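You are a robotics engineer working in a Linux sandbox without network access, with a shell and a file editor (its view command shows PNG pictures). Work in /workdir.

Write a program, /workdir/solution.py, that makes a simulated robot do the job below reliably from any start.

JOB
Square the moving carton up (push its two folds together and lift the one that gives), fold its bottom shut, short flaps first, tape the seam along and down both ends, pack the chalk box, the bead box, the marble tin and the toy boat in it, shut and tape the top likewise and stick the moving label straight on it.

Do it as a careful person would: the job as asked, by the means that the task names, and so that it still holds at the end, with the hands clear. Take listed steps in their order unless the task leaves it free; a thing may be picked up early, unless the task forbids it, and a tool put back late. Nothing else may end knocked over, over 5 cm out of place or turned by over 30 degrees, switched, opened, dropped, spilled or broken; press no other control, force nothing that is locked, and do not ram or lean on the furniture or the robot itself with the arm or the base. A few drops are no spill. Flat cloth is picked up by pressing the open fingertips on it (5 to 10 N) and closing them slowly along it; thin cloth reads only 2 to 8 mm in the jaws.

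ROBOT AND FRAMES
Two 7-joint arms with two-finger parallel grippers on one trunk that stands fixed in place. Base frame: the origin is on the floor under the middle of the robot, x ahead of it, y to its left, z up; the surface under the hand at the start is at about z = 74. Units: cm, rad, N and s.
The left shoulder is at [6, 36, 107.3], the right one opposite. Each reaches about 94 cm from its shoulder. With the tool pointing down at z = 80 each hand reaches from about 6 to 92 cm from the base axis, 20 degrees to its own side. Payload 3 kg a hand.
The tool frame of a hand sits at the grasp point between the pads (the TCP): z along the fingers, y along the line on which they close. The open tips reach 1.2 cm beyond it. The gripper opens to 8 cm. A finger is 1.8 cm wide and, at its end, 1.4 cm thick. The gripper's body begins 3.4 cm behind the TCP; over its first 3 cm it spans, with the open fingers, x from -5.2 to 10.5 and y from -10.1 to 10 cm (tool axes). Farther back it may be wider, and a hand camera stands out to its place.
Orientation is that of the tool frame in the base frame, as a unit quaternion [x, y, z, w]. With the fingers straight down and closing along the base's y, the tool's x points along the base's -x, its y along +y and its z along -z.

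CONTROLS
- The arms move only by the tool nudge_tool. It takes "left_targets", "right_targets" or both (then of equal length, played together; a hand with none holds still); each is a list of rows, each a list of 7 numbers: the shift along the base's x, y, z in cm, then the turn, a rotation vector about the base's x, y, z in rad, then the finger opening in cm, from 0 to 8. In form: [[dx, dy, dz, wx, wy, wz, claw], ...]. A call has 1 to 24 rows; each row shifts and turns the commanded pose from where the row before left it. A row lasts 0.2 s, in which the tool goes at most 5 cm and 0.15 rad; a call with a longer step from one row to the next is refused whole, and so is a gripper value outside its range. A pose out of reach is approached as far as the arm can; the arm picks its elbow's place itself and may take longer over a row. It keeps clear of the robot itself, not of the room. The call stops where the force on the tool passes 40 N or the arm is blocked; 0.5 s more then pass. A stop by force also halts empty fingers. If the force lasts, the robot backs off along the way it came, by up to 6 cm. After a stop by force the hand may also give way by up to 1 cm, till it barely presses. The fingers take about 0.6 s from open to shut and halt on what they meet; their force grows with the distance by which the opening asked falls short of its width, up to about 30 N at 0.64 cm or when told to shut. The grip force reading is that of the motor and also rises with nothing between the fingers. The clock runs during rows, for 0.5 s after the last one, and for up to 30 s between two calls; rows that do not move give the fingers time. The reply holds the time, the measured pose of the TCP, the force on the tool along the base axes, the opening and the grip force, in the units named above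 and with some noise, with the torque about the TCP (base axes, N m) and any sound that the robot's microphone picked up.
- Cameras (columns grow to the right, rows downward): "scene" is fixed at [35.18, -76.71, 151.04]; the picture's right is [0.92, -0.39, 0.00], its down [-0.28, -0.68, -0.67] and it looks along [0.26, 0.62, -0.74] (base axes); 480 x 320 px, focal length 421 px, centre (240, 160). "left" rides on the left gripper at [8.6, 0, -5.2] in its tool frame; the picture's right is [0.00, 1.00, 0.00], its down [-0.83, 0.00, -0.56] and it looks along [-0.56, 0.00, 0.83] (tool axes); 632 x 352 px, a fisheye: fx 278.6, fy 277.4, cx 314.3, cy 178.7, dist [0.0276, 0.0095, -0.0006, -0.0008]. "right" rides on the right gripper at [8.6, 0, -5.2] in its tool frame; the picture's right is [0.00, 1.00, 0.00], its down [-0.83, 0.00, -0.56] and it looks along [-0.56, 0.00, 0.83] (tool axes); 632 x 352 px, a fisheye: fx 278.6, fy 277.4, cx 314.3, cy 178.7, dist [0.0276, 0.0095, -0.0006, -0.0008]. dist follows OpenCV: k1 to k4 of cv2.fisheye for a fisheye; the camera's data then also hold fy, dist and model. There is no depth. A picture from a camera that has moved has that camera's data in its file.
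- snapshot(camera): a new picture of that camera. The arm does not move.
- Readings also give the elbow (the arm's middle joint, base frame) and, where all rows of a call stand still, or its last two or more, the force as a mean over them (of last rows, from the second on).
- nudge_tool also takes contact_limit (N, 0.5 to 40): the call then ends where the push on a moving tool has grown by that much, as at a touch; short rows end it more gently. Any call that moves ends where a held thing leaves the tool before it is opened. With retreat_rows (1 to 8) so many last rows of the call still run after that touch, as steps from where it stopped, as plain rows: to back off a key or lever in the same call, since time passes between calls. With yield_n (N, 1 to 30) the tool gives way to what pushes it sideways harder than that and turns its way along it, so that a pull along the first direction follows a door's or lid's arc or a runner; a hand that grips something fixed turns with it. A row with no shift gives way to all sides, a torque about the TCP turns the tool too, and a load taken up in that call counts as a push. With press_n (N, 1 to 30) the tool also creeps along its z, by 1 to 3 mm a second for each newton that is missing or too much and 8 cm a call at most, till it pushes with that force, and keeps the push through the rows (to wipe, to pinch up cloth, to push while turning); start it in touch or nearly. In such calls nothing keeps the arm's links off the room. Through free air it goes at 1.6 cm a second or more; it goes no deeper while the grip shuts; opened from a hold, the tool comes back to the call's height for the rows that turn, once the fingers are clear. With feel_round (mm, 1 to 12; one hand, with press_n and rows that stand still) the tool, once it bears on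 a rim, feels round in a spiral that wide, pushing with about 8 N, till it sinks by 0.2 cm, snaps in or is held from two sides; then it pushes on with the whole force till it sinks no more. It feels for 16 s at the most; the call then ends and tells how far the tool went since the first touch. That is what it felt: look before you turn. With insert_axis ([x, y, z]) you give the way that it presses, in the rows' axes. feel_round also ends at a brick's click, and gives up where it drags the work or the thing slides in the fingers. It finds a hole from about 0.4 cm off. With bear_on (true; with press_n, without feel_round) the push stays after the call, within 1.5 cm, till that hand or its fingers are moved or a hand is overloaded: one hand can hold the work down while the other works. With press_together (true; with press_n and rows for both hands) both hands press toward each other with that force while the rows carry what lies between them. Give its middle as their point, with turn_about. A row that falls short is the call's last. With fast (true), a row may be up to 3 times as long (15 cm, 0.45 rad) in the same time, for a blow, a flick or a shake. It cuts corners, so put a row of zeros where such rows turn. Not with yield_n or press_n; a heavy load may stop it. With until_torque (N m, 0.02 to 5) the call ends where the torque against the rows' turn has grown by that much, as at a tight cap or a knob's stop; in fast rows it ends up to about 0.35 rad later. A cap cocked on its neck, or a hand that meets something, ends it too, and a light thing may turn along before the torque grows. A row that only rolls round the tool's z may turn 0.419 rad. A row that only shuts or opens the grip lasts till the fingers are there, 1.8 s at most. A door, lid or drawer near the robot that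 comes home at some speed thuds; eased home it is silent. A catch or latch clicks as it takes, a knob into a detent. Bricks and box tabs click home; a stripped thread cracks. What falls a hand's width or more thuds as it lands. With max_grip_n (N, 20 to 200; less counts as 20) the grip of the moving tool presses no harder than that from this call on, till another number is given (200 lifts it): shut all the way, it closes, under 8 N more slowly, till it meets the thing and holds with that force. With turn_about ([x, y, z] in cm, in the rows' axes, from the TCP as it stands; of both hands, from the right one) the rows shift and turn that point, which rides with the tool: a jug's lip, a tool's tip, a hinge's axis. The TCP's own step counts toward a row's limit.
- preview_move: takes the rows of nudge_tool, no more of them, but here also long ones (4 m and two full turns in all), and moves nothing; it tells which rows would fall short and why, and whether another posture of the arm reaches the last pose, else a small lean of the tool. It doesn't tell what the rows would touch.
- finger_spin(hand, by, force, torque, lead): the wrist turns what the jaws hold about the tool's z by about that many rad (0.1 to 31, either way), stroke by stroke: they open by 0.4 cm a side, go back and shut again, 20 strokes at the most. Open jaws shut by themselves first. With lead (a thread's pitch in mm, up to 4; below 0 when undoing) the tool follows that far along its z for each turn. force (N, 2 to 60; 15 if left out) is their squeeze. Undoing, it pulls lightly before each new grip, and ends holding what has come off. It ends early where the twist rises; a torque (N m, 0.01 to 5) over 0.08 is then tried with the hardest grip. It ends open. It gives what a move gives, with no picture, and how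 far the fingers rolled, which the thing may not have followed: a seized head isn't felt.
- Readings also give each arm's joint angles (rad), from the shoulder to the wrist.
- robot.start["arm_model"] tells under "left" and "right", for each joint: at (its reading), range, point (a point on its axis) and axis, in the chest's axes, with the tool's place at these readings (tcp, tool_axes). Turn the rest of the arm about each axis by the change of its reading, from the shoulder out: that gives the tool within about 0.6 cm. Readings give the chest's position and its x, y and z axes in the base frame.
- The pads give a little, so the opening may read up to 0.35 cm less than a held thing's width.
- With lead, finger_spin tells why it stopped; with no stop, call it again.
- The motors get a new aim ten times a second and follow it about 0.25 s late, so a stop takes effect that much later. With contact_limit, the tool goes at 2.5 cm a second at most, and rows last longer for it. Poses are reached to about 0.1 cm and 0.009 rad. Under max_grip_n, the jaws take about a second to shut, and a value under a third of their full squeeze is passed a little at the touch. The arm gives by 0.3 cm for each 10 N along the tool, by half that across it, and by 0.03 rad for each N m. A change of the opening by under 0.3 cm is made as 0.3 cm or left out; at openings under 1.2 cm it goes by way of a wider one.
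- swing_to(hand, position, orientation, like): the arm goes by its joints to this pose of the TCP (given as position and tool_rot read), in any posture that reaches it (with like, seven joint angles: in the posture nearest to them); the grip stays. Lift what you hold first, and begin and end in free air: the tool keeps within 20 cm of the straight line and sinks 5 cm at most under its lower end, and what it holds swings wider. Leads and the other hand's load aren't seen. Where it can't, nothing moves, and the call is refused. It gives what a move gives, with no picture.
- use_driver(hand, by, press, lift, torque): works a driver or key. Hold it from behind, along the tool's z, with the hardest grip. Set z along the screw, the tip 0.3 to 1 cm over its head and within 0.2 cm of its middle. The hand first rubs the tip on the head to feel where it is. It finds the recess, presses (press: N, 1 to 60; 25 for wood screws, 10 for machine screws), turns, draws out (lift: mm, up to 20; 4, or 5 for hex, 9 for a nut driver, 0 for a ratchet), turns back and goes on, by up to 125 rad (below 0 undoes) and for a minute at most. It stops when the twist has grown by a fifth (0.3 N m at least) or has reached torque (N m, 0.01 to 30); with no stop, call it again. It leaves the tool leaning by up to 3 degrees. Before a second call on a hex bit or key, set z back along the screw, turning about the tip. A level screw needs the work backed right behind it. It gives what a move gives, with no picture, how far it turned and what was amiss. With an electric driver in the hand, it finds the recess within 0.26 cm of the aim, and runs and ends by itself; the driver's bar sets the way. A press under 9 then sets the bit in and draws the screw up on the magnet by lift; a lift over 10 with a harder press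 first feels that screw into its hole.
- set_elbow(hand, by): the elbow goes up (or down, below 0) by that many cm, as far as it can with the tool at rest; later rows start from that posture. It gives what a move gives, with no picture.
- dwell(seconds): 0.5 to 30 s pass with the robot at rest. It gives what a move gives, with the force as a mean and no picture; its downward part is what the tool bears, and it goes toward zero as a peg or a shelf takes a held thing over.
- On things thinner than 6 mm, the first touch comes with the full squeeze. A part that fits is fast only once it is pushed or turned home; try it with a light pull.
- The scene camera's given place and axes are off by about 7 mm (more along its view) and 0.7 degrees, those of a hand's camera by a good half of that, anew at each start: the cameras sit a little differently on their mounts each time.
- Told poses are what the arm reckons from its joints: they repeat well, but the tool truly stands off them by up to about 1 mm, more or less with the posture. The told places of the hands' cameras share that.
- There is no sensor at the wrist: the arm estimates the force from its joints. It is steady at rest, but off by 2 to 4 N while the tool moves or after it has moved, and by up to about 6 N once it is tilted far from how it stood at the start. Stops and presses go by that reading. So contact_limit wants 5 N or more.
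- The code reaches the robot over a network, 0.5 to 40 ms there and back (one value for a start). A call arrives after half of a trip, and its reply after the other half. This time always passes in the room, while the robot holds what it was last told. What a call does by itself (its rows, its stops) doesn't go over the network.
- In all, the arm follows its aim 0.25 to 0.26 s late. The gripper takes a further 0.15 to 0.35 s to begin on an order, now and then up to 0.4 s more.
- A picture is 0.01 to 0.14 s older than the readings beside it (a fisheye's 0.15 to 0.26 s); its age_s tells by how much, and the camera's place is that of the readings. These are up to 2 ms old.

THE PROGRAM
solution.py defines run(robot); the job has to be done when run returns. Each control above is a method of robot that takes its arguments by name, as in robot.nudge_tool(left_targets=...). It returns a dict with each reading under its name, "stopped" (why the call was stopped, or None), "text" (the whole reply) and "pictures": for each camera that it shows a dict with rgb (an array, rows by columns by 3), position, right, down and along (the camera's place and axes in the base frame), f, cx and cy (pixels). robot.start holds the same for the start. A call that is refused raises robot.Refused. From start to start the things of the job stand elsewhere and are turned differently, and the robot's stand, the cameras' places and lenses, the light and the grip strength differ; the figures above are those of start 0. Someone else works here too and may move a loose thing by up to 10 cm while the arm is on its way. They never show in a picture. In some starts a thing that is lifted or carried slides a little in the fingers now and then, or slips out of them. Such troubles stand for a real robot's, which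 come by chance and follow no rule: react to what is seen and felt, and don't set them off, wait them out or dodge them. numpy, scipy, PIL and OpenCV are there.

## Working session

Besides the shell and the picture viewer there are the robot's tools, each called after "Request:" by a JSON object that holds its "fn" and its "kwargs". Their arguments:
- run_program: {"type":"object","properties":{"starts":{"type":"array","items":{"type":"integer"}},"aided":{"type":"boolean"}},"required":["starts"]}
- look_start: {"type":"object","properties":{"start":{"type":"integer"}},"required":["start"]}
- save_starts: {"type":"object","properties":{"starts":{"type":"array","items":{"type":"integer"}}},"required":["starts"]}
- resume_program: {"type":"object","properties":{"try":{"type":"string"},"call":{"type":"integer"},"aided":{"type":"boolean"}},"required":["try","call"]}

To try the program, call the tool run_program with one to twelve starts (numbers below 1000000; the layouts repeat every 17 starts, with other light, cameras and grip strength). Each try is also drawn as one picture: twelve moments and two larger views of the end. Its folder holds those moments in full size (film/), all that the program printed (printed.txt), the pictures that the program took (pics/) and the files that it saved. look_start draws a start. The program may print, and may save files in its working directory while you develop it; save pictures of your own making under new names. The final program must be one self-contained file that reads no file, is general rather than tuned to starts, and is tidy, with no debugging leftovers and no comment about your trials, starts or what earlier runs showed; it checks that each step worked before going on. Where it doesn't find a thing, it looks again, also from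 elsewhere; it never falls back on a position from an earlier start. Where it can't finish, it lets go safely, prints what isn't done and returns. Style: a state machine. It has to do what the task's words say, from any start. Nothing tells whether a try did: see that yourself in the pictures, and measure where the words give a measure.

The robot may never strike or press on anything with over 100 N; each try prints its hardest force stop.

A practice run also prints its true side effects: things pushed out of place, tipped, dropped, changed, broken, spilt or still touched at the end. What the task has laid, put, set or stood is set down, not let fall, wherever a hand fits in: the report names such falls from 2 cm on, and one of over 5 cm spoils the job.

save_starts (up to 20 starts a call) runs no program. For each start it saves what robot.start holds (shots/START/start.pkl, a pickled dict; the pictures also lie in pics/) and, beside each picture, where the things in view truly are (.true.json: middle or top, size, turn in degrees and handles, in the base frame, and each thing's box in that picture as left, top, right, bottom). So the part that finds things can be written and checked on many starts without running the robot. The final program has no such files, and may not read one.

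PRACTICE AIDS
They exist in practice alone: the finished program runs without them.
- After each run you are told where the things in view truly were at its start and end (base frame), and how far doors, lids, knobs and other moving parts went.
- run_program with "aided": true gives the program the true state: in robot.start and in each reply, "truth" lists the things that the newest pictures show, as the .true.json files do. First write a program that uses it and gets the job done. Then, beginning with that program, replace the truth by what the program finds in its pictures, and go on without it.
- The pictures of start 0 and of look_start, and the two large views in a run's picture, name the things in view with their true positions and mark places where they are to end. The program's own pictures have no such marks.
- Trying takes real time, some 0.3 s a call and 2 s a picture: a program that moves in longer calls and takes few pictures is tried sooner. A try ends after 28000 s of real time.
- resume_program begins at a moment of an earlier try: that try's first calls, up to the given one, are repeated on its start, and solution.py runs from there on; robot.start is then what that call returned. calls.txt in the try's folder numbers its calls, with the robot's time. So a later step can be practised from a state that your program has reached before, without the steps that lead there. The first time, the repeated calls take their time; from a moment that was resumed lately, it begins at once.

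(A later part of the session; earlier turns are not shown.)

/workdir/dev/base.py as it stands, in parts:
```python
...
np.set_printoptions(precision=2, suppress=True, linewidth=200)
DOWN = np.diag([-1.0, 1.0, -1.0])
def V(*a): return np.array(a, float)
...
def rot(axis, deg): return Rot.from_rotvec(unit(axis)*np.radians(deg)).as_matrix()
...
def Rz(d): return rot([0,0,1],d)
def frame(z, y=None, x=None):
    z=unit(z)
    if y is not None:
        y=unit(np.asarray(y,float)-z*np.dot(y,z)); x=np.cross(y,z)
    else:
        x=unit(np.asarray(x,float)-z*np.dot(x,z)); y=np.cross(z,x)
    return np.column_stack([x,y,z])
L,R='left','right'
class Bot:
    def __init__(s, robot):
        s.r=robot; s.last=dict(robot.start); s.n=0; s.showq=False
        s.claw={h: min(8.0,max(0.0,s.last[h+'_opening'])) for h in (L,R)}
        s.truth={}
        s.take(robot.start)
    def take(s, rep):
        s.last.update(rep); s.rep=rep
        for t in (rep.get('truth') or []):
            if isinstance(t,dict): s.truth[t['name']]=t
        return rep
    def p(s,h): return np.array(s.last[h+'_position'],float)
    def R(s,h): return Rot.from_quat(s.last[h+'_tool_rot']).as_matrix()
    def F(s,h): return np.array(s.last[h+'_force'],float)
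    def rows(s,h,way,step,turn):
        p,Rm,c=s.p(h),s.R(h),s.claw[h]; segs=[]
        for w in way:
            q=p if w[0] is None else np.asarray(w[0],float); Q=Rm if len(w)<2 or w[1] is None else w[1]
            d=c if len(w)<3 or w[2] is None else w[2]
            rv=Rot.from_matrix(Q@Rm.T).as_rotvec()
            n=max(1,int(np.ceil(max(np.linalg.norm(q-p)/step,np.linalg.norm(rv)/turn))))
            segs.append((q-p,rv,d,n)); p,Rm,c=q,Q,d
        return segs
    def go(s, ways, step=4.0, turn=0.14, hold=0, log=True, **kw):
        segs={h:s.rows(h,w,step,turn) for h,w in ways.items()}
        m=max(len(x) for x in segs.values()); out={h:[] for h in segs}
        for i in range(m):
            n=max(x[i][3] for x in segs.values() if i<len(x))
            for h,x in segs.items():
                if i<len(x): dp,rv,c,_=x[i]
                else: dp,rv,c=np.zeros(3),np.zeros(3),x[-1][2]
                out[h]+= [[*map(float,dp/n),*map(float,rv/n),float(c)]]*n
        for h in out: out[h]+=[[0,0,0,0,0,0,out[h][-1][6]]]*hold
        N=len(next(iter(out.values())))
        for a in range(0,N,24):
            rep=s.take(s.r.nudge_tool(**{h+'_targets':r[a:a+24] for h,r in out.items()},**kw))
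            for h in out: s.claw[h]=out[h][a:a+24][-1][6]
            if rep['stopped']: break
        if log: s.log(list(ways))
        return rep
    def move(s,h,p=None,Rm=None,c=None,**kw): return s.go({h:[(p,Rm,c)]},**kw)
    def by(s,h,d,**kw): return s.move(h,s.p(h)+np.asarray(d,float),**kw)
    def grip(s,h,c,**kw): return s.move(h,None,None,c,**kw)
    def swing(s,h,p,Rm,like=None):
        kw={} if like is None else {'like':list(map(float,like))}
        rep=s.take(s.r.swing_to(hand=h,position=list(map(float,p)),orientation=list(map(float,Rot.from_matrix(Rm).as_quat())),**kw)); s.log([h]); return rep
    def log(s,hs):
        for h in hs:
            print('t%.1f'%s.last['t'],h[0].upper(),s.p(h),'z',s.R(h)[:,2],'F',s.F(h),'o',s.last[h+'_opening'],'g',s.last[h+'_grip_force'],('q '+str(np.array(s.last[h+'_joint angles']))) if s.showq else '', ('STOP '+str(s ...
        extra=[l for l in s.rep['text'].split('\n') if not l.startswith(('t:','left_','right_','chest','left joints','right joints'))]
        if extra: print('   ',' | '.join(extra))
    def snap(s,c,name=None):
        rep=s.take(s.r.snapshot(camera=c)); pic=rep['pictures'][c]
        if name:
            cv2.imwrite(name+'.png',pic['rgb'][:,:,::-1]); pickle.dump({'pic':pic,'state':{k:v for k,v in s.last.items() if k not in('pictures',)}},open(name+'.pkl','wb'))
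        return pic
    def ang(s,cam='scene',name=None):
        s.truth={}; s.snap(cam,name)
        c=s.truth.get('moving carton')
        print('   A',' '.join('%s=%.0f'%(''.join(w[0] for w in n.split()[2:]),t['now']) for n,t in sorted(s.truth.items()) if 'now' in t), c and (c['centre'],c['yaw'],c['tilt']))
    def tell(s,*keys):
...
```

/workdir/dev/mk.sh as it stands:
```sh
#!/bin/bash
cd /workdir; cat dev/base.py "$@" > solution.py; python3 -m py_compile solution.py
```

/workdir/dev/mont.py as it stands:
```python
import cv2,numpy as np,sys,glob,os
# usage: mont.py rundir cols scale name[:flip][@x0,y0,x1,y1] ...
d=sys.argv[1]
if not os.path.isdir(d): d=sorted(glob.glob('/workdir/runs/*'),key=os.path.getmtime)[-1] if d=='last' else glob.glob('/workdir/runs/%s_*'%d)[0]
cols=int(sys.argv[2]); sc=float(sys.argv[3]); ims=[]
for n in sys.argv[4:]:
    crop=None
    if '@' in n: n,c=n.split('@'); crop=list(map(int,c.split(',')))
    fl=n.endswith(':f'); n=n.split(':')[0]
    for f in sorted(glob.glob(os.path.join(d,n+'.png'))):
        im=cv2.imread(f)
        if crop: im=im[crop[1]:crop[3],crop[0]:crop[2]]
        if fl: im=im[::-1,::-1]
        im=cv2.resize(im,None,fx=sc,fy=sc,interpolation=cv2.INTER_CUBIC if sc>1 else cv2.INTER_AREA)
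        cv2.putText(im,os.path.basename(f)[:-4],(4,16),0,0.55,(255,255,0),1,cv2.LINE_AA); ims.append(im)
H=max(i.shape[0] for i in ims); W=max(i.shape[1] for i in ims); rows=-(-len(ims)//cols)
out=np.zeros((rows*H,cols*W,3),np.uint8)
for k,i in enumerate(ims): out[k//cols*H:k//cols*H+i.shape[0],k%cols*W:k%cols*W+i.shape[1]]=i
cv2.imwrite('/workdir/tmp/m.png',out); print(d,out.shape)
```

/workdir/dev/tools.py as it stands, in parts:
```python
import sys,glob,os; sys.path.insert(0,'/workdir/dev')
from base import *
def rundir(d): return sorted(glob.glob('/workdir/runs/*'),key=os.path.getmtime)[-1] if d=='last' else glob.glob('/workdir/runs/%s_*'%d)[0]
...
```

Request:
{"fn": "run_program", "kwargs": {"starts": [5], "aided": true}}

```text
start 5: the program ran to its end; ended at 23 s after 22 calls; force stops 0; side effects: none; picture: runs/006_start5/film.png
truly, at the start (base frame, cm): moving carton middle [53.4, -5.2, 74.2], turned -92.0 degrees; chalk box middle [66.5, 39.9, 76.4], turned 172.0 degrees; moving carton inside top [48.9, -5.1, 81.8], turned -92.0 degrees; bead box middle [44.7, 33.2, 76.8], turned 172.0 degrees; marble tin middle [54.9, 32.6, 76.8], turned 85.0 degrees; toy boat middle [51.0, 41.6, 77.0], turned 171.0 degrees; moving label middle [63.4, -58.9, 82.6], turned -91.0 degrees; moving carton back top flap middle [61.8, -20.5, 75.1], turned to 0.0 degrees (shut 90.0, open 0.0); moving carton back wall middle [52.9, -20.2, 75.1], turned to 178.0 degrees (shut 90.0, open 0.0); red tape gun middle [56.6, -42.5, 78.0], turned -1.0 degrees; moving carton back bottom flap middle [44.0, -20.0, 75.1], turned to 0.0 degrees (shut 90.0, open 0.0); moving carton front top flap middle [62.2, -5.5, 74.2], turned to 0.0 degrees (shut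 90.0, open 0.0); small yellow play board middle [56.1, 31.1, 74.5], turned 85.0 degrees; moving carton left top flap middle [62.0, -2.0, 74.8], turned to 0.0 degrees (shut 90.0, open 0.0); moving carton left wall middle [53.5, -1.7, 74.8], turned to 2.0 degrees (shut 90.0, open 0.0); small brown play board middle [56.6, -51.0, 74.5], turned -91.0 degrees
truly, at the end (base frame, cm): moving carton middle [53.5, -4.8, 74.2], turned -92.0 degrees; chalk box middle [66.5, 39.9, 76.4], turned 172.0 degrees; toy boat middle [51.0, 41.6, 77.0], turned 171.0 degrees; moving label middle [63.4, -58.9, 82.6], turned -91.0 degrees; moving carton left wall middle [53.6, -1.3, 74.8], turned to 2.0 degrees (shut 90.0, open 0.0); moving carton left bottom flap middle [45.1, -1.0, 74.8], turned to 0.0 degrees (shut 90.0, open 0.0); moving carton left top flap middle [62.1, -1.6, 74.8], turned to 0.0 degrees (shut 90.0, open 0.0); red tape gun middle [56.6, -42.5, 78.0], turned -1.0 degrees; moving carton front bottom flap middle [44.6, -4.5, 74.2], turned to 0.0 degrees (shut 90.0, open 0.0); moving carton front top flap middle [62.4, -5.1, 74.2], turned to 0.0 degrees (shut 90.0, open 0.0); moving carton right wall middle [52.8, -23.3, 74.4], turned to 2.0 degrees (shut 90.0, open 0.0); moving carton right bottom flap middle [44.3, -23.0, 74.4], turned to -0.0 degrees (shut 90.0, open 0.0); moving carton back wall middle [53.0, -19.8, 75.1], turned to 178.0 degrees (shut 90.0, open 0.0); moving carton right top flap middle [61.3, -23.6, 74.4], turned to -0.0 degrees (shut 90.0, open 0.0); moving carton back bottom flap middle [44.1, -19.5, 75.1], turned to 0.0 degrees (shut 90.0, open 0.0); moving carton back top flap middle [61.8, -20.1, 75.1], turned to 0.0 degrees (shut 90.0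, open 0.0)
truly, parts that move: moving carton back top flap turns from 90 (shut) to 0 (open) degrees: 0 at the start, 0 to 0 on the way, 0 at the end; moving carton back wall turns from 90 (shut) to 0 (open) degrees: 178 at the start, 178 to 178 on the way, 178 at the end; moving carton back bottom flap turns from 90 (shut) to 0 (open) degrees: 0 at the start, 0 to 0 on the way, 0 at the end; moving carton front top flap turns from 90 (shut) to 0 (open) degrees: 0 at the start, 0 to 0 on the way, 0 at the end; moving carton left top flap turns from 90 (shut) to 0 (open) degrees: 0 at the start, 0 to 0 on the way, 0 at the end; moving carton left wall turns from 90 (shut) to 0 (open) degrees: 2 at the start, 2 to 2 on the way, 2 at the end; moving carton left bottom flap turns from 90 (shut) to 0 (open) degrees: 0 at the start, 0 to 0 on the way, 0 at the end; moving carton front bottom flap turns from 90 (shut) to 0 (open) degrees: 0 at the start, 0 to 0 on the way, 0 at the end
.0  
t7.9 L [53.82  6.92 75.33] z [ 0.    0.01 -1.  ] F [1.9 2.5 2.7] o 5.02 g 0.2  
t10.8 R [ 52.44 -31.61  75.33] z [-0.  0. -1.] F [0.  0.6 0.7] o 5.02 g 0.1  STOP stopped in row 12 (right hand): the force on the tool changed by as much as was asked; the commanded pose now lies on the row's line, as far along as the tool got
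    stopped in row 12 (right hand): the force on the tool changed by as much as was asked; the commanded pose now lies on the row's line, as far along as the tool got
t10.8 L [53.85  7.13 75.3 ] z [ 0.    0.01 -1.  ] F [2.7 2.6 3.1] o 5.02 g 0.0  STOP stopped in row 12 (right hand): the force on the tool changed by as much as was asked; the commanded pose now lies on the row's line, as far along as the tool got
    stopped in row 12 (right hand): the force on the tool changed by as much as was asked; the commanded pose now lies on the row's line, as far along as the tool got
   A bbf=0 btf=0 bw=178 fbf=0 lbf=0 ltf=0 lw=2 rbf=-0 rtf=-0 rw=2 ([53.5, -4.8, 74.2], -92.0, 0)
a0 26.42741525840872
t12.5 R [ 52.46 -31.58  76.43] z [-0.  0. -1.] F [1.3 1.  0.8] o 5.02 g 0.1  
t12.5 L [53.85  7.15 75.28] z [ 0.    0.01 -1.  ] F [2.7 2.9 2.9] o 5.02 g 0.0  
   A bbf=0 bw=178 fbf=0 ftf=0 lbf=0 ltf=0 lw=2 rbf=-0 rtf=-0 rw=2 ([53.5, -4.7, 74.2], -92.0, 0)
t14.5 R [ 52.52 -31.31  77.94] z [-0.  0. -1.] F [0.4 1.7 0.9] o 5.02 g 0.1  
t14.5 L [53.85  7.13 75.29] z [ 0.    0.01 -1.  ] F [3.  1.9 2.9] o 5.02 g 0.0  
   A bbf=0 btf=0 bw=178 fbf=0 lbf=0 ltf=0 lw=2 rbf=-0 rtf=-0 rw=2 ([53.5, -4.8, 74.2], -92.0, 0)
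t16.9 R [ 52.51 -30.47  80.41] z [-0.  0. -1.] F [ 1.4  1.4 -0.2] o 5.02 g 0.0  
t16.9 L [53.85  7.13 75.29] z [ 0.    0.01 -1.  ] F [2.8 1.7 2.9] o 5.02 g 0.1  
   A bbf=0 btf=0 bw=178 fbf=0 lbf=0 ltf=0 lw=2 rbf=-0 rtf=-0 rw=2 ([53.5, -4.8, 74.2], -92.0, 0)
t19.2 R [ 52.6  -29.43  82.86] z [-0.  0. -1.] F [0.  1.2 0.3] o 5.02 g 0.0  
t19.2 L [53.85  7.13 75.29] z [ 0.    0.01 -1.  ] F [2.9 1.8 2.9] o 5.02 g 0.0  
   A btf=0 bw=178 fbf=0 ftf=0 lbf=0 ltf=0 lw=2 rbf=-0 rtf=-0 rw=2 ([53.5, -4.8, 74.2], -92.0, 0)
t21.6 R [ 52.59 -27.82  85.06] z [-0.  0. -1.] F [0.7 2.4 0.6] o 5.02 g 0.0  
t21.6 L [53.85  7.13 75.29] z [ 0.    0.01 -1.  ] F [3.1 1.6 2.9] o 5.02 g 0.1  
   A bbf=0 btf=0 bw=178 fbf=0 ftf=0 lbf=0 ltf=0 lw=2 rbf=-0 rtf=-0 rw=2 ([53.5, -4.8, 74.2], -92.0, 0)
t22.7 R [ 52.36 -33.81  85.06] z [-0.  0. -1.] F [0.2 2.  1.1] o 5.02 g 0.2  
   A bbf=0 btf=0 bw=178 fbf=0 ftf=0 lbf=0 ltf=0 lw=2 rbf=-0 rtf=-0 rw=2 ([53.5, -4.8, 74.2], -92.0, 0)
```

```bash
cd /workdir; python3 - <<'E'
s=open('dev/base.py').read()
s=s.replace("        s.truth={}\n        s.take(robot.start)\n","        s.truth={}\n        s.take(robot.start); s.cp={}; s.cR={}; s.sync(L); s.sync(R)\n    def sync(s,h): s.cp[h]=s.p(h); s.cR[h]=s.R(h)\n")
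s=s.replace("p,Rm,c=s.p(h),s.R(h),s.claw[h]; segs=[]","p,Rm,c=s.cp[h],s.cR[h],s.claw[h]; segs=[]")
s=s.replace("""            for h in out: s.claw[h]=out[h][a:a+24][-1][6]
            if rep['stopped']: break
""","""            loose=rep['stopped'] or 'out of reach' in rep['text'] or 'press_n' in kw or 'yield_n' in kw
            for h in out:
                s.claw[h]=out[h][a:a+24][-1][6]
                for r in out[h][a:a+24]:
                    s.cp[h]=s.cp[h]+r[:3]; s.cR[h]=Rot.from_rotvec(r[3:6]).as_matrix()@s.cR[h]
                if loose: s.sync(h)
            if rep['stopped']: break
""")
s=s.replace("return s.move(h,s.p(h)+np.asarray(d,float),**kw)","return s.move(h,s.cp[h]+np.asarray(d,float),**kw)")
s=s.replace("**kw)); s.log([h]); return rep","**kw)); s.sync(h); s.log([h]); return rep")
a=s.index("    def log(s,hs):"); b=s.index("    def snap(")
s=s[:a]+'''    def log(s,hs):
        f=lambda v:'['+' '.join('%.1f'%x for x in v)+']'
        print('#%d'%s.n,' '.join('%s%s e%s F%s o%.1f%s'%(h[0].upper(),f(s.p(h)),f(s.p(h)-s.cp[h]),f(s.F(h)),s.last[h+'_opening'],(' q'+f(s.last[h+'_joint angles'])) if s.showq else '') for h in hs))
        extra=[l for l in s.rep['text'].split('\\n') if not l.startswith(('t:','left_','right_','chest','left joints','right joints'))]
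        if extra and s.said!=s.n: print('   ',' | '.join(extra)[:170]); s.said=s.n
'''+s[b:]
s=s.replace("s.n=0; s.showq=False","s.n=-1; s.said=-1; s.showq=False").replace("s.last.update(rep); s.rep=rep","s.last.update(rep); s.rep=rep; s.n+=1")
s=s.replace("DOWN = np.diag","_log=open('log.txt','w')\ndef print(*a): _log.write(' '.join(str(x) for x in a)+'\\n'); _log.flush()\nDOWN = np.diag")
open('dev/base.py','w').write(s)
t=open('dev/tools.py').read()
t=t.replace("from base import *","_cwd=os.getcwd(); os.chdir('/workdir/tmp')\nfrom base import *\nos.chdir(_cwd)\nfrom builtins import print")
open('dev/tools.py','w').write(t)
E
cat > dev/lg.sh <<'E'
#!/bin/bash
d=$(ls -d /workdir/runs/*/ | sort | tail -1); cat $d/log.txt | cut -c1-220 | tail -${1:-200}
E
chmod +x dev/lg.sh
cat > dev/e1.py <<'E'
def run(robot):
    b=Bot(robot)
    c=b.truth['moving carton']; o=V(*c['centre'][:2],74); Y=Rz(c['yaw']); e1,e2,up=Y.T
    W=lambda a,z,d=0: o+a*e1+z*up+d*e2
    RL=frame(-up,x=-e1); RR=frame(-up,x=e1)
    b.go({L:[(W(-13.2,16),RL,5),(W(-13.2,3),)],R:[(W(28.2,16),RR,5),(W(28.2,3),)]})
    b.go({L:[(W(-13.2,1.35),),(W(-12.1,1.35),)],R:[(W(28.2,1.35),),(W(27.3,1.35),)]},step=1,hold=3)
    for a in (26.8,26.5,26.2):
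        b.move(R,W(a,1.35),step=0.2,hold=3); b.log([L])
    a0=26.2
    for th in (4,10,20,30,40):
        r=15.0; t=np.radians(th)
        b.move(R,W(a0-r+r*np.cos(t+.03),1.35+r*np.sin(t)),step=0.5,hold=3); b.log([L]); b.ang('scene','a%d'%th)
    b.snap(R,'r1'); b.snap(L,'l1')
    b.by(R,6*e1); b.ang('scene','rel')
E
dev/mk.sh dev/e1.py
```

```text
(no output)
```

Request:
{"fn": "run_program", "kwargs": {"starts": [5], "aided": true}}

```text
start 5: the program ran to its end; ended at 22 s after 19 calls; force stops 0; side effects: none; picture: runs/007_start5/film.png
truly, at the start (base frame, cm): moving carton middle [53.4, -5.2, 74.2], turned -92.0 degrees; chalk box middle [66.5, 39.9, 76.4], turned 172.0 degrees; moving carton inside top [48.9, -5.1, 81.8], turned -92.0 degrees; bead box middle [44.7, 33.2, 76.8], turned 172.0 degrees; marble tin middle [54.9, 32.6, 76.8], turned 85.0 degrees; toy boat middle [51.0, 41.6, 77.0], turned 171.0 degrees; moving label middle [63.4, -58.9, 82.6], turned -91.0 degrees; moving carton back top flap middle [61.8, -20.5, 75.1], turned to 0.0 degrees (shut 90.0, open 0.0); moving carton back wall middle [52.9, -20.2, 75.1], turned to 178.0 degrees (shut 90.0, open 0.0); red tape gun middle [56.6, -42.5, 78.0], turned -1.0 degrees; moving carton back bottom flap middle [44.0, -20.0, 75.1], turned to 0.0 degrees (shut 90.0, open 0.0); moving carton front top flap middle [62.2, -5.5, 74.2], turned to 0.0 degrees (shut 90.0, open 0.0); small yellow play board middle [56.1, 31.1, 74.5], turned 85.0 degrees; moving carton left top flap middle [62.0, -2.0, 74.8], turned to 0.0 degrees (shut 90.0, open 0.0); moving carton left wall middle [53.5, -1.7, 74.8], turned to 2.0 degrees (shut 90.0, open 0.0); small brown play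 board middle [56.6, -51.0, 74.5], turned -91.0 degrees
truly, at the end (base frame, cm): moving carton middle [53.3, -5.2, 74.2], turned -92.0 degrees; chalk box middle [66.5, 39.9, 76.4], turned 172.0 degrees; toy boat middle [51.0, 41.6, 77.0], turned 171.0 degrees; moving label middle [63.4, -58.9, 82.6], turned -91.0 degrees; moving carton left wall middle [53.4, -1.7, 74.8], turned to 2.0 degrees (shut 90.0, open 0.0); moving carton left top flap middle [61.9, -2.0, 74.8], turned to 0.1 degrees (shut 90.0, open 0.0); moving carton left bottom flap middle [44.9, -1.4, 74.8], turned to 0.1 degrees (shut 90.0, open 0.0); red tape gun middle [56.6, -42.5, 78.0], turned -1.0 degrees; moving carton right wall middle [52.7, -23.7, 74.4], turned to 2.0 degrees (shut 90.0, open 0.0); moving carton front top flap middle [62.2, -5.5, 74.2], turned to -0.1 degrees (shut 90.0, open 0.0); moving carton front bottom flap middle [44.4, -4.9, 74.2], turned to 0.1 degrees (shut 90.0, open 0.0); moving carton back wall middle [52.8, -20.2, 75.1], turned to 178.0 degrees (shut 90.0, open 0.0); moving carton right top flap middle [61.2, -24.0, 74.4], turned to 0.1 degrees (shut 90.0, open 0.0); moving carton right bottom flap middle [44.2, -23.4, 74.4], turned to 0.0 degrees (shut 90.0, open 0.0); moving carton back top flap middle [61.7, -20.5, 75.1], turned to 0.3 degrees (shut 90.0, open 0.0); moving carton back bottom flap middle [43.9, -19.9, 75.1], turned to 0.3 degrees (shut 90.0, open 0.0)
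truly, parts that move: moving carton back top flap turns from 90 (shut) to 0 (open) degrees: 0 at the start, 0 to 0.3 on the way, 0.3 at the end; moving carton back wall turns from 90 (shut) to 0 (open) degrees: 178 at the start, 178 to 178 on the way, 178 at the end; moving carton back bottom flap turns from 90 (shut) to 0 (open) degrees: 0 at the start, 0 to 0.3 on the way, 0.3 at the end; moving carton front top flap turns from 90 (shut) to 0 (open) degrees: 0 at the start, -0.1 to 0 on the way, -0.1 at the end; moving carton left top flap turns from 90 (shut) to 0 (open) degrees: 0 at the start, 0 to 0.1 on the way, 0.1 at the end; moving carton left wall turns from 90 (shut) to 0 (open) degrees: 2 at the start, 2 to 2 on the way, 2 at the end; moving carton left bottom flap turns from 90 (shut) to 0 (open) degrees: 0 at the start, 0 to 0.1 on the way, 0.1 at the end; moving carton front bottom flap turns from 90 (shut) to 0 (open) degrees: 0 at the start, 0 to 0.1 on the way, 0.1 at the end
```

```bash
cd /workdir; dev/lg.sh; python3 dev/mont.py last 2 1 a40 rel r1 l1
```

```text
#1 L[53.9 8.0 77.0] e[0.0 0.0 0.0] F[0.5 1.1 1.2] o5.0 R[52.4 -33.4 77.1] e[-0.1 -0.0 0.1] F[0.0 1.9 1.8] o5.0
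#2 L[53.9 7.0 75.3] e[0.0 0.1 0.0] F[2.0 3.1 0.9] o5.0 R[52.4 -32.5 75.4] e[-0.1 0.0 0.0] F[0.8 1.8 2.1] o5.0
#3 R[52.4 -32.0 75.4] e[-0.0 -0.1 0.0] F[0.6 0.9 1.9] o5.0
#3 L[53.9 7.0 75.3] e[0.0 0.1 0.0] F[2.1 3.1 1.0] o5.0
#4 R[52.4 -31.7 75.4] e[-0.0 -0.0 0.0] F[-0.8 -2.9 2.3] o5.0
#4 L[53.9 7.0 75.3] e[0.1 0.1 0.0] F[2.5 5.3 1.3] o5.0
#5 R[52.4 -31.6 75.4] e[-0.1 -0.2 0.0] F[-1.0 -5.5 1.3] o5.0
#5 L[53.9 7.1 75.3] e[0.1 0.2 -0.0] F[3.2 7.1 1.3] o5.0
#6 R[52.4 -31.5 76.4] e[-0.1 -0.2 -0.0] F[0.4 -3.6 -0.3] o5.0
#6 L[53.9 7.2 75.3] e[0.1 0.3 -0.0] F[2.8 7.8 1.2] o5.0
   A bbf=0 btf=0 bw=178 fbf=0 ftf=0 lbf=0 ltf=0 lw=2 ([53.4, -4.7, 74.5], -92.0, 2)
#8 R[52.4 -31.4 78.0] e[-0.1 -0.3 0.0] F[-0.9 -6.7 -0.4] o5.0
#8 L[54.0 7.3 75.3] e[0.1 0.4 -0.0] F[2.5 9.8 1.7] o5.0
   A bbf=0 btf=0 bw=178 fbf=0 ftf=0 lbf=0 ltf=0 lw=2 ([53.5, -4.6, 74.9], -92.0, 4)
#10 R[52.4 -30.9 80.5] e[-0.1 -0.5 0.0] F[-0.8 -14.2 1.8] o5.0
#10 L[54.0 7.5 75.3] e[0.2 0.6 -0.0] F[2.1 15.0 2.9] o5.0
   A bbf=0 btf=0 bw=178 fbf=0 ftf=0 lbf=0 ltf=0 lw=2 ([53.5, -4.3, 75.7], -92.0, 8)
#12 R[52.5 -30.0 83.0] e[-0.1 -0.9 0.1] F[-2.1 -23.4 6.4] o5.0
#12 L[54.0 7.8 75.3] e[0.2 1.0 -0.0] F[3.2 23.1 4.4] o5.0
   A bbf=0 btf=0 bw=178 fbf=0 ftf=0 lbf=0 ltf=0 lw=2 ([53.6, -3.8, 76.4], -92.0, 12)
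#14 R[52.7 -28.9 85.4] e[0.1 -1.3 0.4] F[0.3 -37.5 10.0] o5.0
#14 L[54.1 8.4 75.3] e[0.3 1.5 -0.0] F[4.0 32.0 4.7] o5.0
   A bbf=0 btf=0 bw=178 fbf=0 ftf=0 lbf=0 ltf=0 lw=2 ([53.7, -3.2, 77.1], -92.0, 16)
#18 R[52.4 -33.5 85.0] e[0.0 0.1 0.0] F[0.5 0.8 1.1] o5.0
   A bbf=0 btf=0 bw=178 fbf=0 ftf=-0 lbf=0 ltf=0 lw=2 rbf=0 rtf=0 rw=2 ([53.3, -5.2, 74.2], -92.0, 0)
/workdir/runs/007_start5 (704, 1264, 3)
```

View /workdir/tmp/m.png

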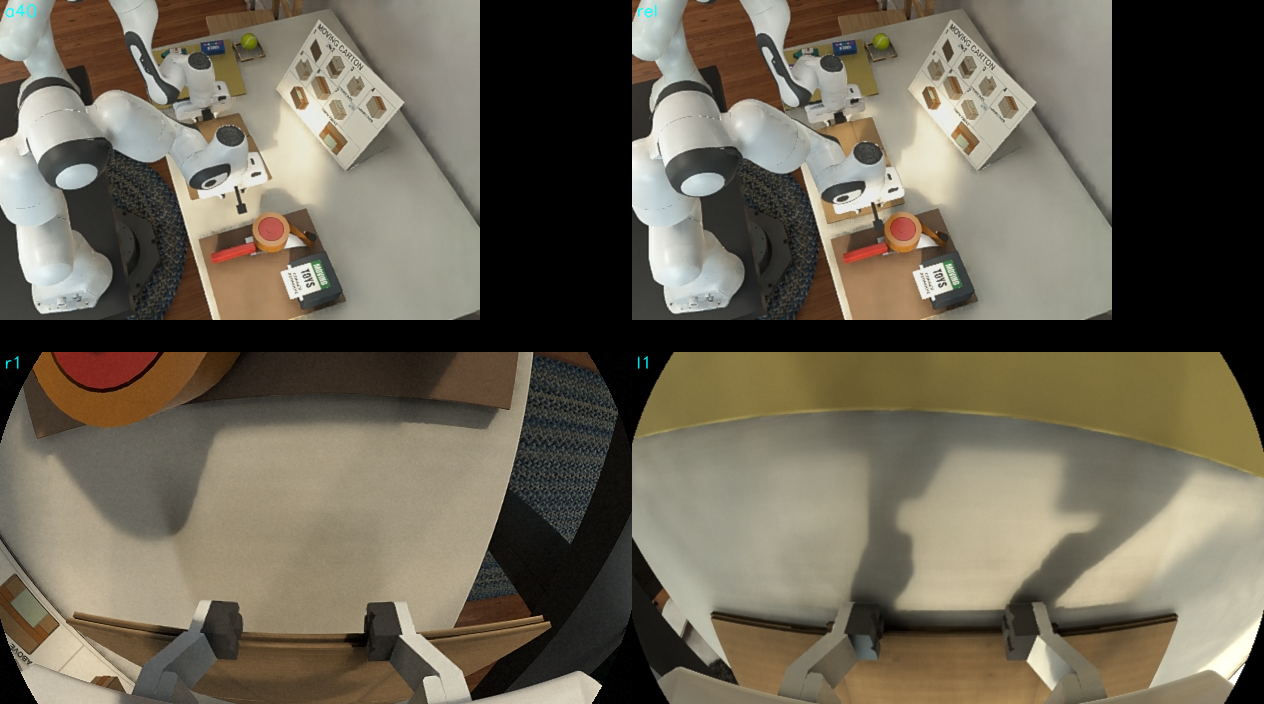

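```bash
cd /workdir; cat > dev/e1.py <<'E'
def run(robot):
    b=Bot(robot)
    c=b.truth['moving carton']; o=V(*c['centre'][:2],74); Y=Rz(c['yaw']); e1,e2,up=Y.T
    W=lambda a,z,d=0: o+a*e1+z*up+d*e2
    RL=frame(-up,x=-e1); RR=frame(-up,x=e1)
    b.go({L:[(W(-13.2,16),RL,5),(W(-13.2,3),)],R:[(W(28.2,16),RR,5),(W(28.2,3),)]})
    def trial(name,tl,tr,zl,zr,lift):
        print('==',name)
        Rl=rot(e2,-tl)@RL; Rr=rot(e2,tr)@RR   # positive: leaning away from the carton
        # lowest inner edge of the fingertips
        off=lambda Rm:Rm@V(-0.9,0,1.2)
        b.go({L:[(W(-12,2)-off(Rl),Rl),(W(-12,zl)-off(Rl),),(W(-11.2,zl)-off(Rl),)],R:[(W(27.2,2)-off(Rr),Rr),(W(27.2,zr)-off(Rr),),(W(26.3,zr)-off(Rr),)]},step=1,hold=2)
        for i in range(4):
            b.by(R,-0.25*e1,step=0.2,hold=2); 
            if b.F(R)@e1>8: break
        b.ang()
        for i in range(5):
            f=b.F(R)@e1; sg=1 if lift==L else -1
            b.by(lift,0.8*up+sg*e1*np.clip((12-f)/14,-.3,.5),step=0.3,hold=2); b.ang('scene',name+str(i))
        b.by(lift,-4*up,step=0.5)
        b.go({L:[(b.cp[L]-2*e1,),(W(-13.2,3),RL)],R:[(b.cp[R]+2*e1,),(W(28.2,3),RR)]},step=1); b.ang()
    trial('a',0,0,0.1,0.1,L)
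    trial('b',15,-15,0.1,0.1,R)
    trial('c',15,0,0.15,0.95,R)
E
dev/mk.sh dev/e1.py
```

```text
(no output)
```

Request:
{"fn": "run_program", "kwargs": {"starts": [5], "aided": true}}

```text
start 5: the program ran to its end; ended at 62 s after 58 calls; force stops 2, the hardest at 40 N; side effects: none; picture: runs/008_start5/film.png
truly, at the start (base frame, cm): moving carton middle [53.4, -5.2, 74.2], turned -92.0 degrees; chalk box middle [66.5, 39.9, 76.4], turned 172.0 degrees; moving carton inside top [48.9, -5.1, 81.8], turned -92.0 degrees; bead box middle [44.7, 33.2, 76.8], turned 172.0 degrees; marble tin middle [54.9, 32.6, 76.8], turned 85.0 degrees; toy boat middle [51.0, 41.6, 77.0], turned 171.0 degrees; moving label middle [63.4, -58.9, 82.6], turned -91.0 degrees; moving carton back top flap middle [61.8, -20.5, 75.1], turned to 0.0 degrees (shut 90.0, open 0.0); moving carton back wall middle [52.9, -20.2, 75.1], turned to 178.0 degrees (shut 90.0, open 0.0); red tape gun middle [56.6, -42.5, 78.0], turned -1.0 degrees; moving carton back bottom flap middle [44.0, -20.0, 75.1], turned to 0.0 degrees (shut 90.0, open 0.0); moving carton front top flap middle [62.2, -5.5, 74.2], turned to 0.0 degrees (shut 90.0, open 0.0); small yellow play board middle [56.1, 31.1, 74.5], turned 85.0 degrees; moving carton left top flap middle [62.0, -2.0, 74.8], turned to 0.0 degrees (shut 90.0, open 0.0); moving carton left wall middle [53.5, -1.7, 74.8], turned to 2.0 degrees (shut 90.0, open 0.0); small brown play board middle [56.6, -51.0, 74.5], turned -91.0 degrees
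truly, at the end (base frame, cm): moving carton middle [53.4, -7.2, 74.2], turned -92.0 degrees; chalk box middle [66.5, 39.9, 76.4], turned 172.0 degrees; moving carton inside top [48.9, -7.1, 81.8], turned -92.0 degrees; bead box middle [44.7, 33.2, 76.8], turned 172.0 degrees; marble tin middle [54.9, 32.6, 76.8], turned 85.0 degrees; toy boat middle [51.0, 41.6, 77.0], turned 171.0 degrees; moving label middle [63.4, -58.9, 82.6], turned -91.0 degrees; moving carton right wall middle [52.7, -25.7, 74.4], turned to 2.0 degrees (shut 90.0, open 0.0); red tape gun middle [56.6, -42.5, 78.0], turned -1.0 degrees; moving carton back wall middle [52.9, -22.2, 75.1], turned to 178.0 degrees (shut 90.0, open 0.0); moving carton right bottom flap middle [44.3, -25.4, 74.4], turned to 0.1 degrees (shut 90.0, open 0.0); moving carton left wall middle [53.5, -3.7, 74.8], turned to 2.0 degrees (shut 90.0, open 0.0); moving carton right top flap middle [61.2, -26.0, 74.4], turned to 0.1 degrees (shut 90.0, open 0.0); moving carton back bottom flap middle [44.0, -21.9, 75.1], turned to 0.0 degrees (shut 90.0, open 0.0); moving carton left bottom flap middle [45.0, -3.4, 74.8], turned to 0.0 degrees (shut 90.0, open 0.0); moving carton back top flap middle [61.7, -22.5, 75.1], turned to 0.0 degrees (shut 90.0, open 0.0)
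truly, parts that move: moving carton back top flap turns from 90 (shut) to 0 (open) degrees: 0 at the start, 0 to 0 on the way, 0 at the end; moving carton back wall turns from 90 (shut) to 0 (open) degrees: 178 at the start, 178 to 178 on the way, 178 at the end; moving carton back bottom flap turns from 90 (shut) to 0 (open) degrees: 0 at the start, 0 to 0 on the way, 0 at the end; moving carton front top flap turns from 90 (shut) to 0 (open) degrees: 0 at the start, 0 to 0.2 on the way, 0.2 at the end; moving carton left top flap turns from 90 (shut) to 0 (open) degrees: 0 at the start, 0 to 0 on the way, 0 at the end; moving carton left wall turns from 90 (shut) to 0 (open) degrees: 2 at the start, 2 to 2 on the way, 2 at the end; moving carton left bottom flap turns from 90 (shut) to 0 (open) degrees: 0 at the start, 0 to 0 on the way, 0 at the end; moving carton front bottom flap turns from 90 (shut) to 0 (open) degrees: 0 at the start, 0 to 0.1 on the way, 0.1 at the end
```

```bash
cd /workdir; dev/lg.sh | sed -E 's/(bbf|btf|fbf|ftf|lbf|ltf|rbf|rtf)=-?0 //g'
```

```text
#1 L[53.9 8.1 77.0] e[0.0 0.1 0.0] F[0.8 1.0 1.5] o5.0 R[52.3 -33.4 77.0] e[-0.1 0.0 -0.0] F[0.7 2.5 1.8] o5.0
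== a
#2 L[53.9 6.9 75.3] e[0.0 0.0 0.0] F[2.1 2.6 0.4] o5.0 R[52.4 -32.4 75.3] e[-0.0 0.0 0.0] F[0.6 1.5 0.6] o5.0
#3 R[52.4 -32.1 75.3] e[-0.1 -0.0 0.0] F[1.1 1.2 1.8] o5.0
#4 R[52.4 -31.9 75.3] e[-0.1 -0.1 0.0] F[0.1 0.4 1.4] o5.0
#5 R[52.4 -31.8 75.3] e[-0.1 -0.1 0.0] F[-0.2 -2.3 1.7] o5.0
#6 R[52.4 -31.6 75.3] e[-0.1 -0.2 0.0] F[0.8 -2.9 0.7] o5.0
   A bw=178 lw=2 ([53.5, -4.8, 74.2], -92.0, 0)
#8 L[53.9 6.9 76.0] e[0.0 0.5 -0.1] F[0.5 11.5 -2.3] o5.0
   A bw=178 lw=2 ([53.5, -5.0, 74.6], -92.0, 1)
#10 L[53.9 6.8 76.8] e[0.1 0.6 -0.1] F[0.1 14.9 -1.8] o5.0
   A bw=178 lw=2 ([53.5, -5.1, 75.2], -92.0, 2)
#12 L[53.9 6.7 77.6] e[0.1 0.6 -0.1] F[0.8 13.4 0.1] o5.0
   A bw=178 lw=2 ([53.5, -5.1, 75.7], -92.0, 4)
#14 L[54.0 6.7 78.4] e[0.2 0.7 -0.1] F[0.3 13.1 0.7] o5.0
   A bw=178 lw=2 ([53.5, -5.1, 76.3], -92.0, 5)
#16 L[53.9 6.6 79.2] e[0.1 0.6 -0.1] F[1.0 14.0 1.6] o5.0
   A bw=178 lw=2 ([53.5, -5.2, 76.9], -92.0, 6)
#18 L[54.0 6.7 75.3] e[0.2 0.7 0.0] F[2.2 14.6 3.2] o5.0
#19 L[53.9 8.1 77.0] e[0.0 0.1 0.0] F[0.6 0.4 0.6] o5.0 R[52.3 -33.5 77.0] e[-0.1 -0.1 -0.0] F[0.4 0.5 1.3] o5.0
   A bw=178 lw=2 ([53.5, -5.2, 74.2], -92.0, 0)
== b
#21 L[54.0 8.0 75.4] e[0.0 0.0 0.0] F[0.0 2.7 2.6] o5.0 R[52.3 -32.6 75.5] e[0.0 0.0 0.0] F[0.6 2.2 0.3] o5.0
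    stops so far: 1, the hardest at 40 N | stopped in row 6 (left hand): the force on the tool passed its limit at 40 N (the readings are from after the stop); the commanded 
#22 R[52.3 -32.5 75.5] e[-0.0 -0.1 -0.0] F[0.4 1.5 -0.3] o5.0
    stops so far: 1, the hardest at 40 N
#23 R[52.4 -32.2 75.5] e[0.0 -0.1 0.0] F[0.3 2.4 -0.2] o5.0
    stops so far: 1, the hardest at 40 N
#24 R[52.3 -31.9 75.5] e[-0.0 -0.1 0.0] F[-0.6 0.9 -0.6] o5.0
    stops so far: 1, the hardest at 40 N
#25 R[52.3 -31.7 75.5] e[-0.1 -0.1 0.0] F[1.1 1.3 0.6] o5.0
    stops so far: 1, the hardest at 40 N
   A bw=178 lw=2 ([53.6, -4.9, 74.2], -92.0, 0)
#27 R[52.3 -31.2 76.3] e[-0.0 -0.1 0.0] F[0.8 0.9 1.2] o5.0
    stops so far: 1, the hardest at 40 N
   A bw=178 lw=2 ([53.6, -4.6, 74.2], -92.0, 0)
#29 R[52.3 -30.7 77.1] e[-0.1 -0.2 0.0] F[1.3 0.9 1.2] o5.0
    stops so far: 1, the hardest at 40 N
   A bw=178 lw=2 ([53.6, -4.4, 74.2], -92.0, 0)
#31 R[52.3 -30.2 77.9] e[-0.1 -0.2 0.0] F[0.1 2.9 -0.3] o5.0
    stops so far: 1, the hardest at 40 N
   A bw=178 lw=2 ([53.6, -4.4, 74.2], -92.0, 0)
#33 R[52.3 -29.7 78.7] e[-0.1 -0.2 -0.0] F[0.1 0.8 2.3] o5.0
    stops so far: 1, the hardest at 40 N
   A bw=178 lw=2 ([53.6, -4.4, 74.2], -92.0, 0)
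#35 R[52.3 -29.3 79.5] e[-0.1 -0.2 0.0] F[0.4 2.2 0.0] o5.0
    stops so far: 1, the hardest at 40 N
   A bw=178 lw=2 ([53.6, -4.4, 74.2], -92.0, 0)
#37 R[52.4 -29.3 76.2] e[-0.1 -0.3 0.7] F[-6.0 -0.8 20.1] o5.0
    stops so far: 1, the hardest at 40 N
#38 L[53.9 8.1 77.0] e[0.0 0.1 -0.0] F[-0.9 0.7 0.1] o5.0 R[52.3 -33.6 77.0] e[-0.1 -0.2 0.0] F[0.7 0.8 0.1] o5.0
    stops so far: 1, the hardest at 40 N
   A bw=178 lw=2 ([53.4, -7.1, 74.2], -92.0, 0)
== c
#40 L[53.9 8.0 75.4] e[0.0 0.0 0.0] F[0.4 2.1 0.4] o5.0 R[52.3 -33.4 76.4] e[0.0 0.0 0.0] F[1.0 1.6 1.7] o5.0
    stops so far: 2, the hardest at 40 N | stopped in row 6 (left hand): the force on the tool passed its limit at 40 N (the readings are from after the stop); the commanded 
#41 R[52.2 -33.2 76.4] e[-0.1 -0.0 0.0] F[1.3 2.3 0.8] o5.0
    stops so far: 2, the hardest at 40 N
#42 R[52.2 -32.9 76.3] e[-0.1 0.0 -0.0] F[1.0 1.2 0.2] o5.0
    stops so far: 2, the hardest at 40 N
#43 R[52.3 -32.7 76.4] e[-0.0 -0.0 0.0] F[2.1 1.8 2.5] o5.0
    stops so far: 2, the hardest at 40 N
#44 R[52.3 -32.5 76.4] e[-0.1 -0.1 0.0] F[1.4 2.6 1.4] o5.0
    stops so far: 2, the hardest at 40 N
   A bw=178 lw=2 ([53.4, -7.0, 74.3], -92.0, 0)
#46 R[52.3 -32.0 77.1] e[-0.1 -0.1 -0.0] F[0.4 2.1 0.1] o5.0
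    stops so far: 2, the hardest at 40 N
   A bw=178 lw=2 ([53.4, -7.0, 74.2], -92.0, 0)
#48 R[52.3 -31.6 78.0] e[-0.1 -0.1 0.0] F[0.2 2.2 0.9] o5.0
    stops so far: 2, the hardest at 40 N
   A bw=178 lw=2 ([53.4, -7.0, 74.2], -92.0, 0)
#50 R[52.3 -31.0 78.8] e[-0.1 -0.1 -0.0] F[0.4 1.4 1.6] o5.0
    stops so far: 2, the hardest at 40 N
   A bw=178 lw=2 ([53.4, -7.0, 74.2], -92.0, 0)
#52 R[52.3 -30.6 79.6] e[-0.1 -0.2 -0.0] F[-0.4 0.3 1.2] o5.0
    stops so far: 2, the hardest at 40 N
   A bw=178 lw=2 ([53.4, -7.0, 74.2], -92.0, 0)
#54 R[52.2 -30.1 80.3] e[-0.2 -0.1 -0.1] F[0.7 1.9 0.5] o5.0
    stops so far: 2, the hardest at 40 N
   A bw=178 lw=2 ([53.4, -7.0, 74.2], -92.0, 0)
#56 R[52.3 -30.1 76.3] e[-0.2 -0.1 -0.0] F[1.0 1.3 1.8] o5.0
    stops so far: 2, the hardest at 40 N
#57 L[53.9 8.1 77.0] e[0.0 0.1 -0.0] F[2.5 2.3 0.8] o5.0 R[52.2 -33.5 77.0] e[-0.2 -0.1 -0.0] F[0.2 3.1 0.0] o5.0
    stops so far: 2, the hardest at 40 N
   A bw=178 lw=2 ([53.4, -7.2, 74.2], -92.0, 0)
```

```bash
cd /workdir; python3 - <<'E'
s=open('dev/base.py').read()
s=s.replace("'left joints','right joints'","'left joints','right joints','stops so far'")
s=s.replace("t['now']) for n,t in sorted(s.truth.items()) if 'now' in t)","t['now']) for n,t in sorted(s.truth.items()) if 'now' in t and abs(t['now'])>0.9)").replace("'%s=%.0f'","'%s=%.1f'")
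open('dev/base.py','w').write(s)
E
cat > dev/e1.py <<'E'
def run(robot):
    b=Bot(robot)
    c=b.truth['moving carton']; o=V(*c['centre'][:2],74); Y=Rz(c['yaw']); e1,e2,up=Y.T
    W=lambda a,z,d=0: o+a*e1+z*up+d*e2
    RL=frame(-up,x=-e1); RR=frame(-up,x=e1)
    b.go({L:[(W(-13.2,16),RL,5),(W(-13.2,3),)],R:[(W(28.2,16),RR,5),(W(28.2,3),)]})
    def both(d,**kw): b.go({L:[(b.cp[L]+d*e1,)],R:[(b.cp[R]-d*e1,)]},**kw)
    def sq(): return (b.F(R)-b.F(L))@e1/2
    def opened():
        t=b.truth; a=[t[n]['now'] for n in('moving carton left wall','moving carton right wall') if n in t]
        return a and max(a)>6
    def trial(name,tl,tr,zl,zr,lift,F):
        print('==',name)
        Rl=rot(e2,-tl)@RL; Rr=rot(e2,tr)@RR   # positive: leaning away from the carton
        off=lambda Rm:Rm@V(-0.9,0,1.2)
        b.go({L:[(W(-12,2)-off(Rl),Rl),(W(-12,zl)-off(Rl),),(W(-11.1,zl)-off(Rl),)],R:[(W(27.2,2)-off(Rr),Rr),(W(27.2,zr)-off(Rr),),(W(26.1,zr)-off(Rr),)]},step=1,hold=2,log=False)
        for i in range(4):
            both(np.clip((F-sq())/27,-.3,.5),step=0.15,hold=2,log=i==3)
        b.ang()
        n=0
        for i in range(4):
            sg=1 if lift==L else -1; n+=1
            b.by(lift,0.4*up+sg*e1*np.clip((F-sq())/14,-.3,.5),step=0.1,hold=2); b.ang('scene',name+str(i))
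            if opened(): return True
        b.by(lift,-0.4*n*up,step=0.5,log=False)
        both(-2.2,step=0.5,log=False)
        b.go({L:[(W(-13.2,3),RL)],R:[(W(28.2,3),RR)]},step=1,log=False); b.ang()
    trial('d',0,0,0.1,0.1,R,30) or trial('e',0,0,0.1,0.1,L,30) or trial('f',3,0,0.2,0.92,R,28) or trial('g',3,-6,0.2,0.2,R,30)
E
dev/mk.sh dev/e1.py
```

```text
(no output)
```

Request:
{"fn": "run_program", "kwargs": {"starts": [5], "aided": true}}

```text
start 5: the program ran to its end; ended at 18 s after 13 calls; force stops 0; side effects: carton is still touched; carton right is still touched; carton back is still touched; carton left is still touched; picture: runs/009_start5/film.png
truly, at the start (base frame, cm): moving carton middle [53.4, -5.2, 74.2], turned -92.0 degrees; chalk box middle [66.5, 39.9, 76.4], turned 172.0 degrees; moving carton inside top [48.9, -5.1, 81.8], turned -92.0 degrees; bead box middle [44.7, 33.2, 76.8], turned 172.0 degrees; marble tin middle [54.9, 32.6, 76.8], turned 85.0 degrees; toy boat middle [51.0, 41.6, 77.0], turned 171.0 degrees; moving label middle [63.4, -58.9, 82.6], turned -91.0 degrees; moving carton back top flap middle [61.8, -20.5, 75.1], turned to 0.0 degrees (shut 90.0, open 0.0); moving carton back wall middle [52.9, -20.2, 75.1], turned to 178.0 degrees (shut 90.0, open 0.0); red tape gun middle [56.6, -42.5, 78.0], turned -1.0 degrees; moving carton back bottom flap middle [44.0, -20.0, 75.1], turned to 0.0 degrees (shut 90.0, open 0.0); moving carton front top flap middle [62.2, -5.5, 74.2], turned to 0.0 degrees (shut 90.0, open 0.0); small yellow play board middle [56.1, 31.1, 74.5], turned 85.0 degrees; moving carton left top flap middle [62.0, -2.0, 74.8], turned to 0.0 degrees (shut 90.0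, open 0.0); moving carton left wall middle [53.5, -1.7, 74.8], turned to 2.0 degrees (shut 90.0, open 0.0); small brown play board middle [56.6, -51.0, 74.5], turned -91.0 degrees
truly, at the end (base frame, cm): moving carton middle [53.5, -5.2, 74.2], turned -92.0 degrees; chalk box middle [66.5, 39.9, 76.4], turned 172.0 degrees; moving carton inside top [49.0, -5.0, 81.8], turned -92.0 degrees; bead box middle [44.7, 33.2, 76.8], turned 172.0 degrees; marble tin middle [54.9, 32.6, 76.8], turned 85.0 degrees; toy boat middle [51.0, 41.6, 77.0], turned 171.0 degrees; moving label middle [63.4, -58.9, 82.6], turned -91.0 degrees; moving carton left wall middle [53.6, -1.6, 75.4], turned to 6.5 degrees (shut 90.0, open 0.0); moving carton right wall middle [52.8, -23.7, 75.0], turned to 6.5 degrees (shut 90.0, open 0.0); moving carton left top flap middle [62.1, -1.9, 75.4], turned to 0.0 degrees (shut 90.0, open 0.0); moving carton back wall middle [52.9, -20.1, 76.3], turned to 173.5 degrees (shut 90.0, open 0.0); moving carton left bottom flap middle [45.1, -1.3, 75.4], turned to 0.0 degrees (shut 90.0, open 0.0); moving carton right bottom flap middle [44.3, -23.3, 75.0], turned to -0.0 degrees (shut 90.0, open 0.0); moving carton right top flap middle [61.3, -24.0, 75.0], turned to -0.0 degrees (shut 90.0, open 0.0); red tape gun middle [56.6, -42.5, 78.0], turned -1.0 degrees; moving carton back bottom flap middle [44.0, -19.7, 76.3], turned to 0.0 degrees (shut 90.0, open 0.0)
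truly, parts that move: moving carton back top flap turns from 90 (shut) to 0 (open) degrees: 0 at the start, 0 to 0 on the way, 0 at the end; moving carton back wall turns from 90 (shut) to 0 (open) degrees: 178 at the start, 173.5 to 178 on the way, 173.5 at the end; moving carton back bottom flap turns from 90 (shut) to 0 (open) degrees: 0 at the start, 0 to 0 on the way, 0 at the end; moving carton front top flap turns from 90 (shut) to 0 (open) degrees: 0 at the start, 0 to 0 on the way, 0 at the end; moving carton left top flap turns from 90 (shut) to 0 (open) degrees: 0 at the start, 0 to 0 on the way, 0 at the end; moving carton left wall turns from 90 (shut) to 0 (open) degrees: 2 at the start, 2 to 6.5 on the way, 6.5 at the end; moving carton left bottom flap turns from 90 (shut) to 0 (open) degrees: 0 at the start, 0 to 0 on the way, 0 at the end; moving carton front bottom flap turns from 90 (shut) to 0 (open) degrees: 0 at the start, 0 to 0 on the way, 0 at the end
```

```bash
cd /workdir; dev/lg.sh
```

```text
#1 L[53.9 8.1 77.0] e[0.0 0.1 0.0] F[0.8 1.0 1.5] o5.0 R[52.3 -33.4 77.0] e[-0.1 0.0 -0.0] F[0.7 2.5 1.8] o5.0
== d
#6 L[54.0 6.7 75.3] e[0.2 1.4 -0.0] F[-0.6 33.2 9.4] o5.0 R[52.4 -32.0 75.3] e[-0.1 -1.2 0.0] F[-2.0 -29.1 3.1] o5.0
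   A bw=178.0 lw=2.0 ([53.5, -5.2, 74.2], -92.0, 0)
#8 R[52.3 -32.0 75.7] e[-0.2 -1.2 -0.0] F[-0.3 -26.6 0.1] o5.0
   A bw=176.7 lw=3.3 ([53.5, -5.2, 74.2], -92.0, 0)
#10 R[52.3 -31.9 76.0] e[-0.2 -1.1 -0.0] F[0.6 -26.6 1.1] o5.0
   A bw=175.2 lw=4.8 ([53.5, -5.2, 74.2], -92.0, 0)
#12 R[52.3 -31.9 76.5] e[-0.2 -1.2 0.0] F[1.0 -23.8 2.0] o5.0
   A bw=173.5 lw=6.5 ([53.5, -5.2, 74.2], -92.0, 0)
```

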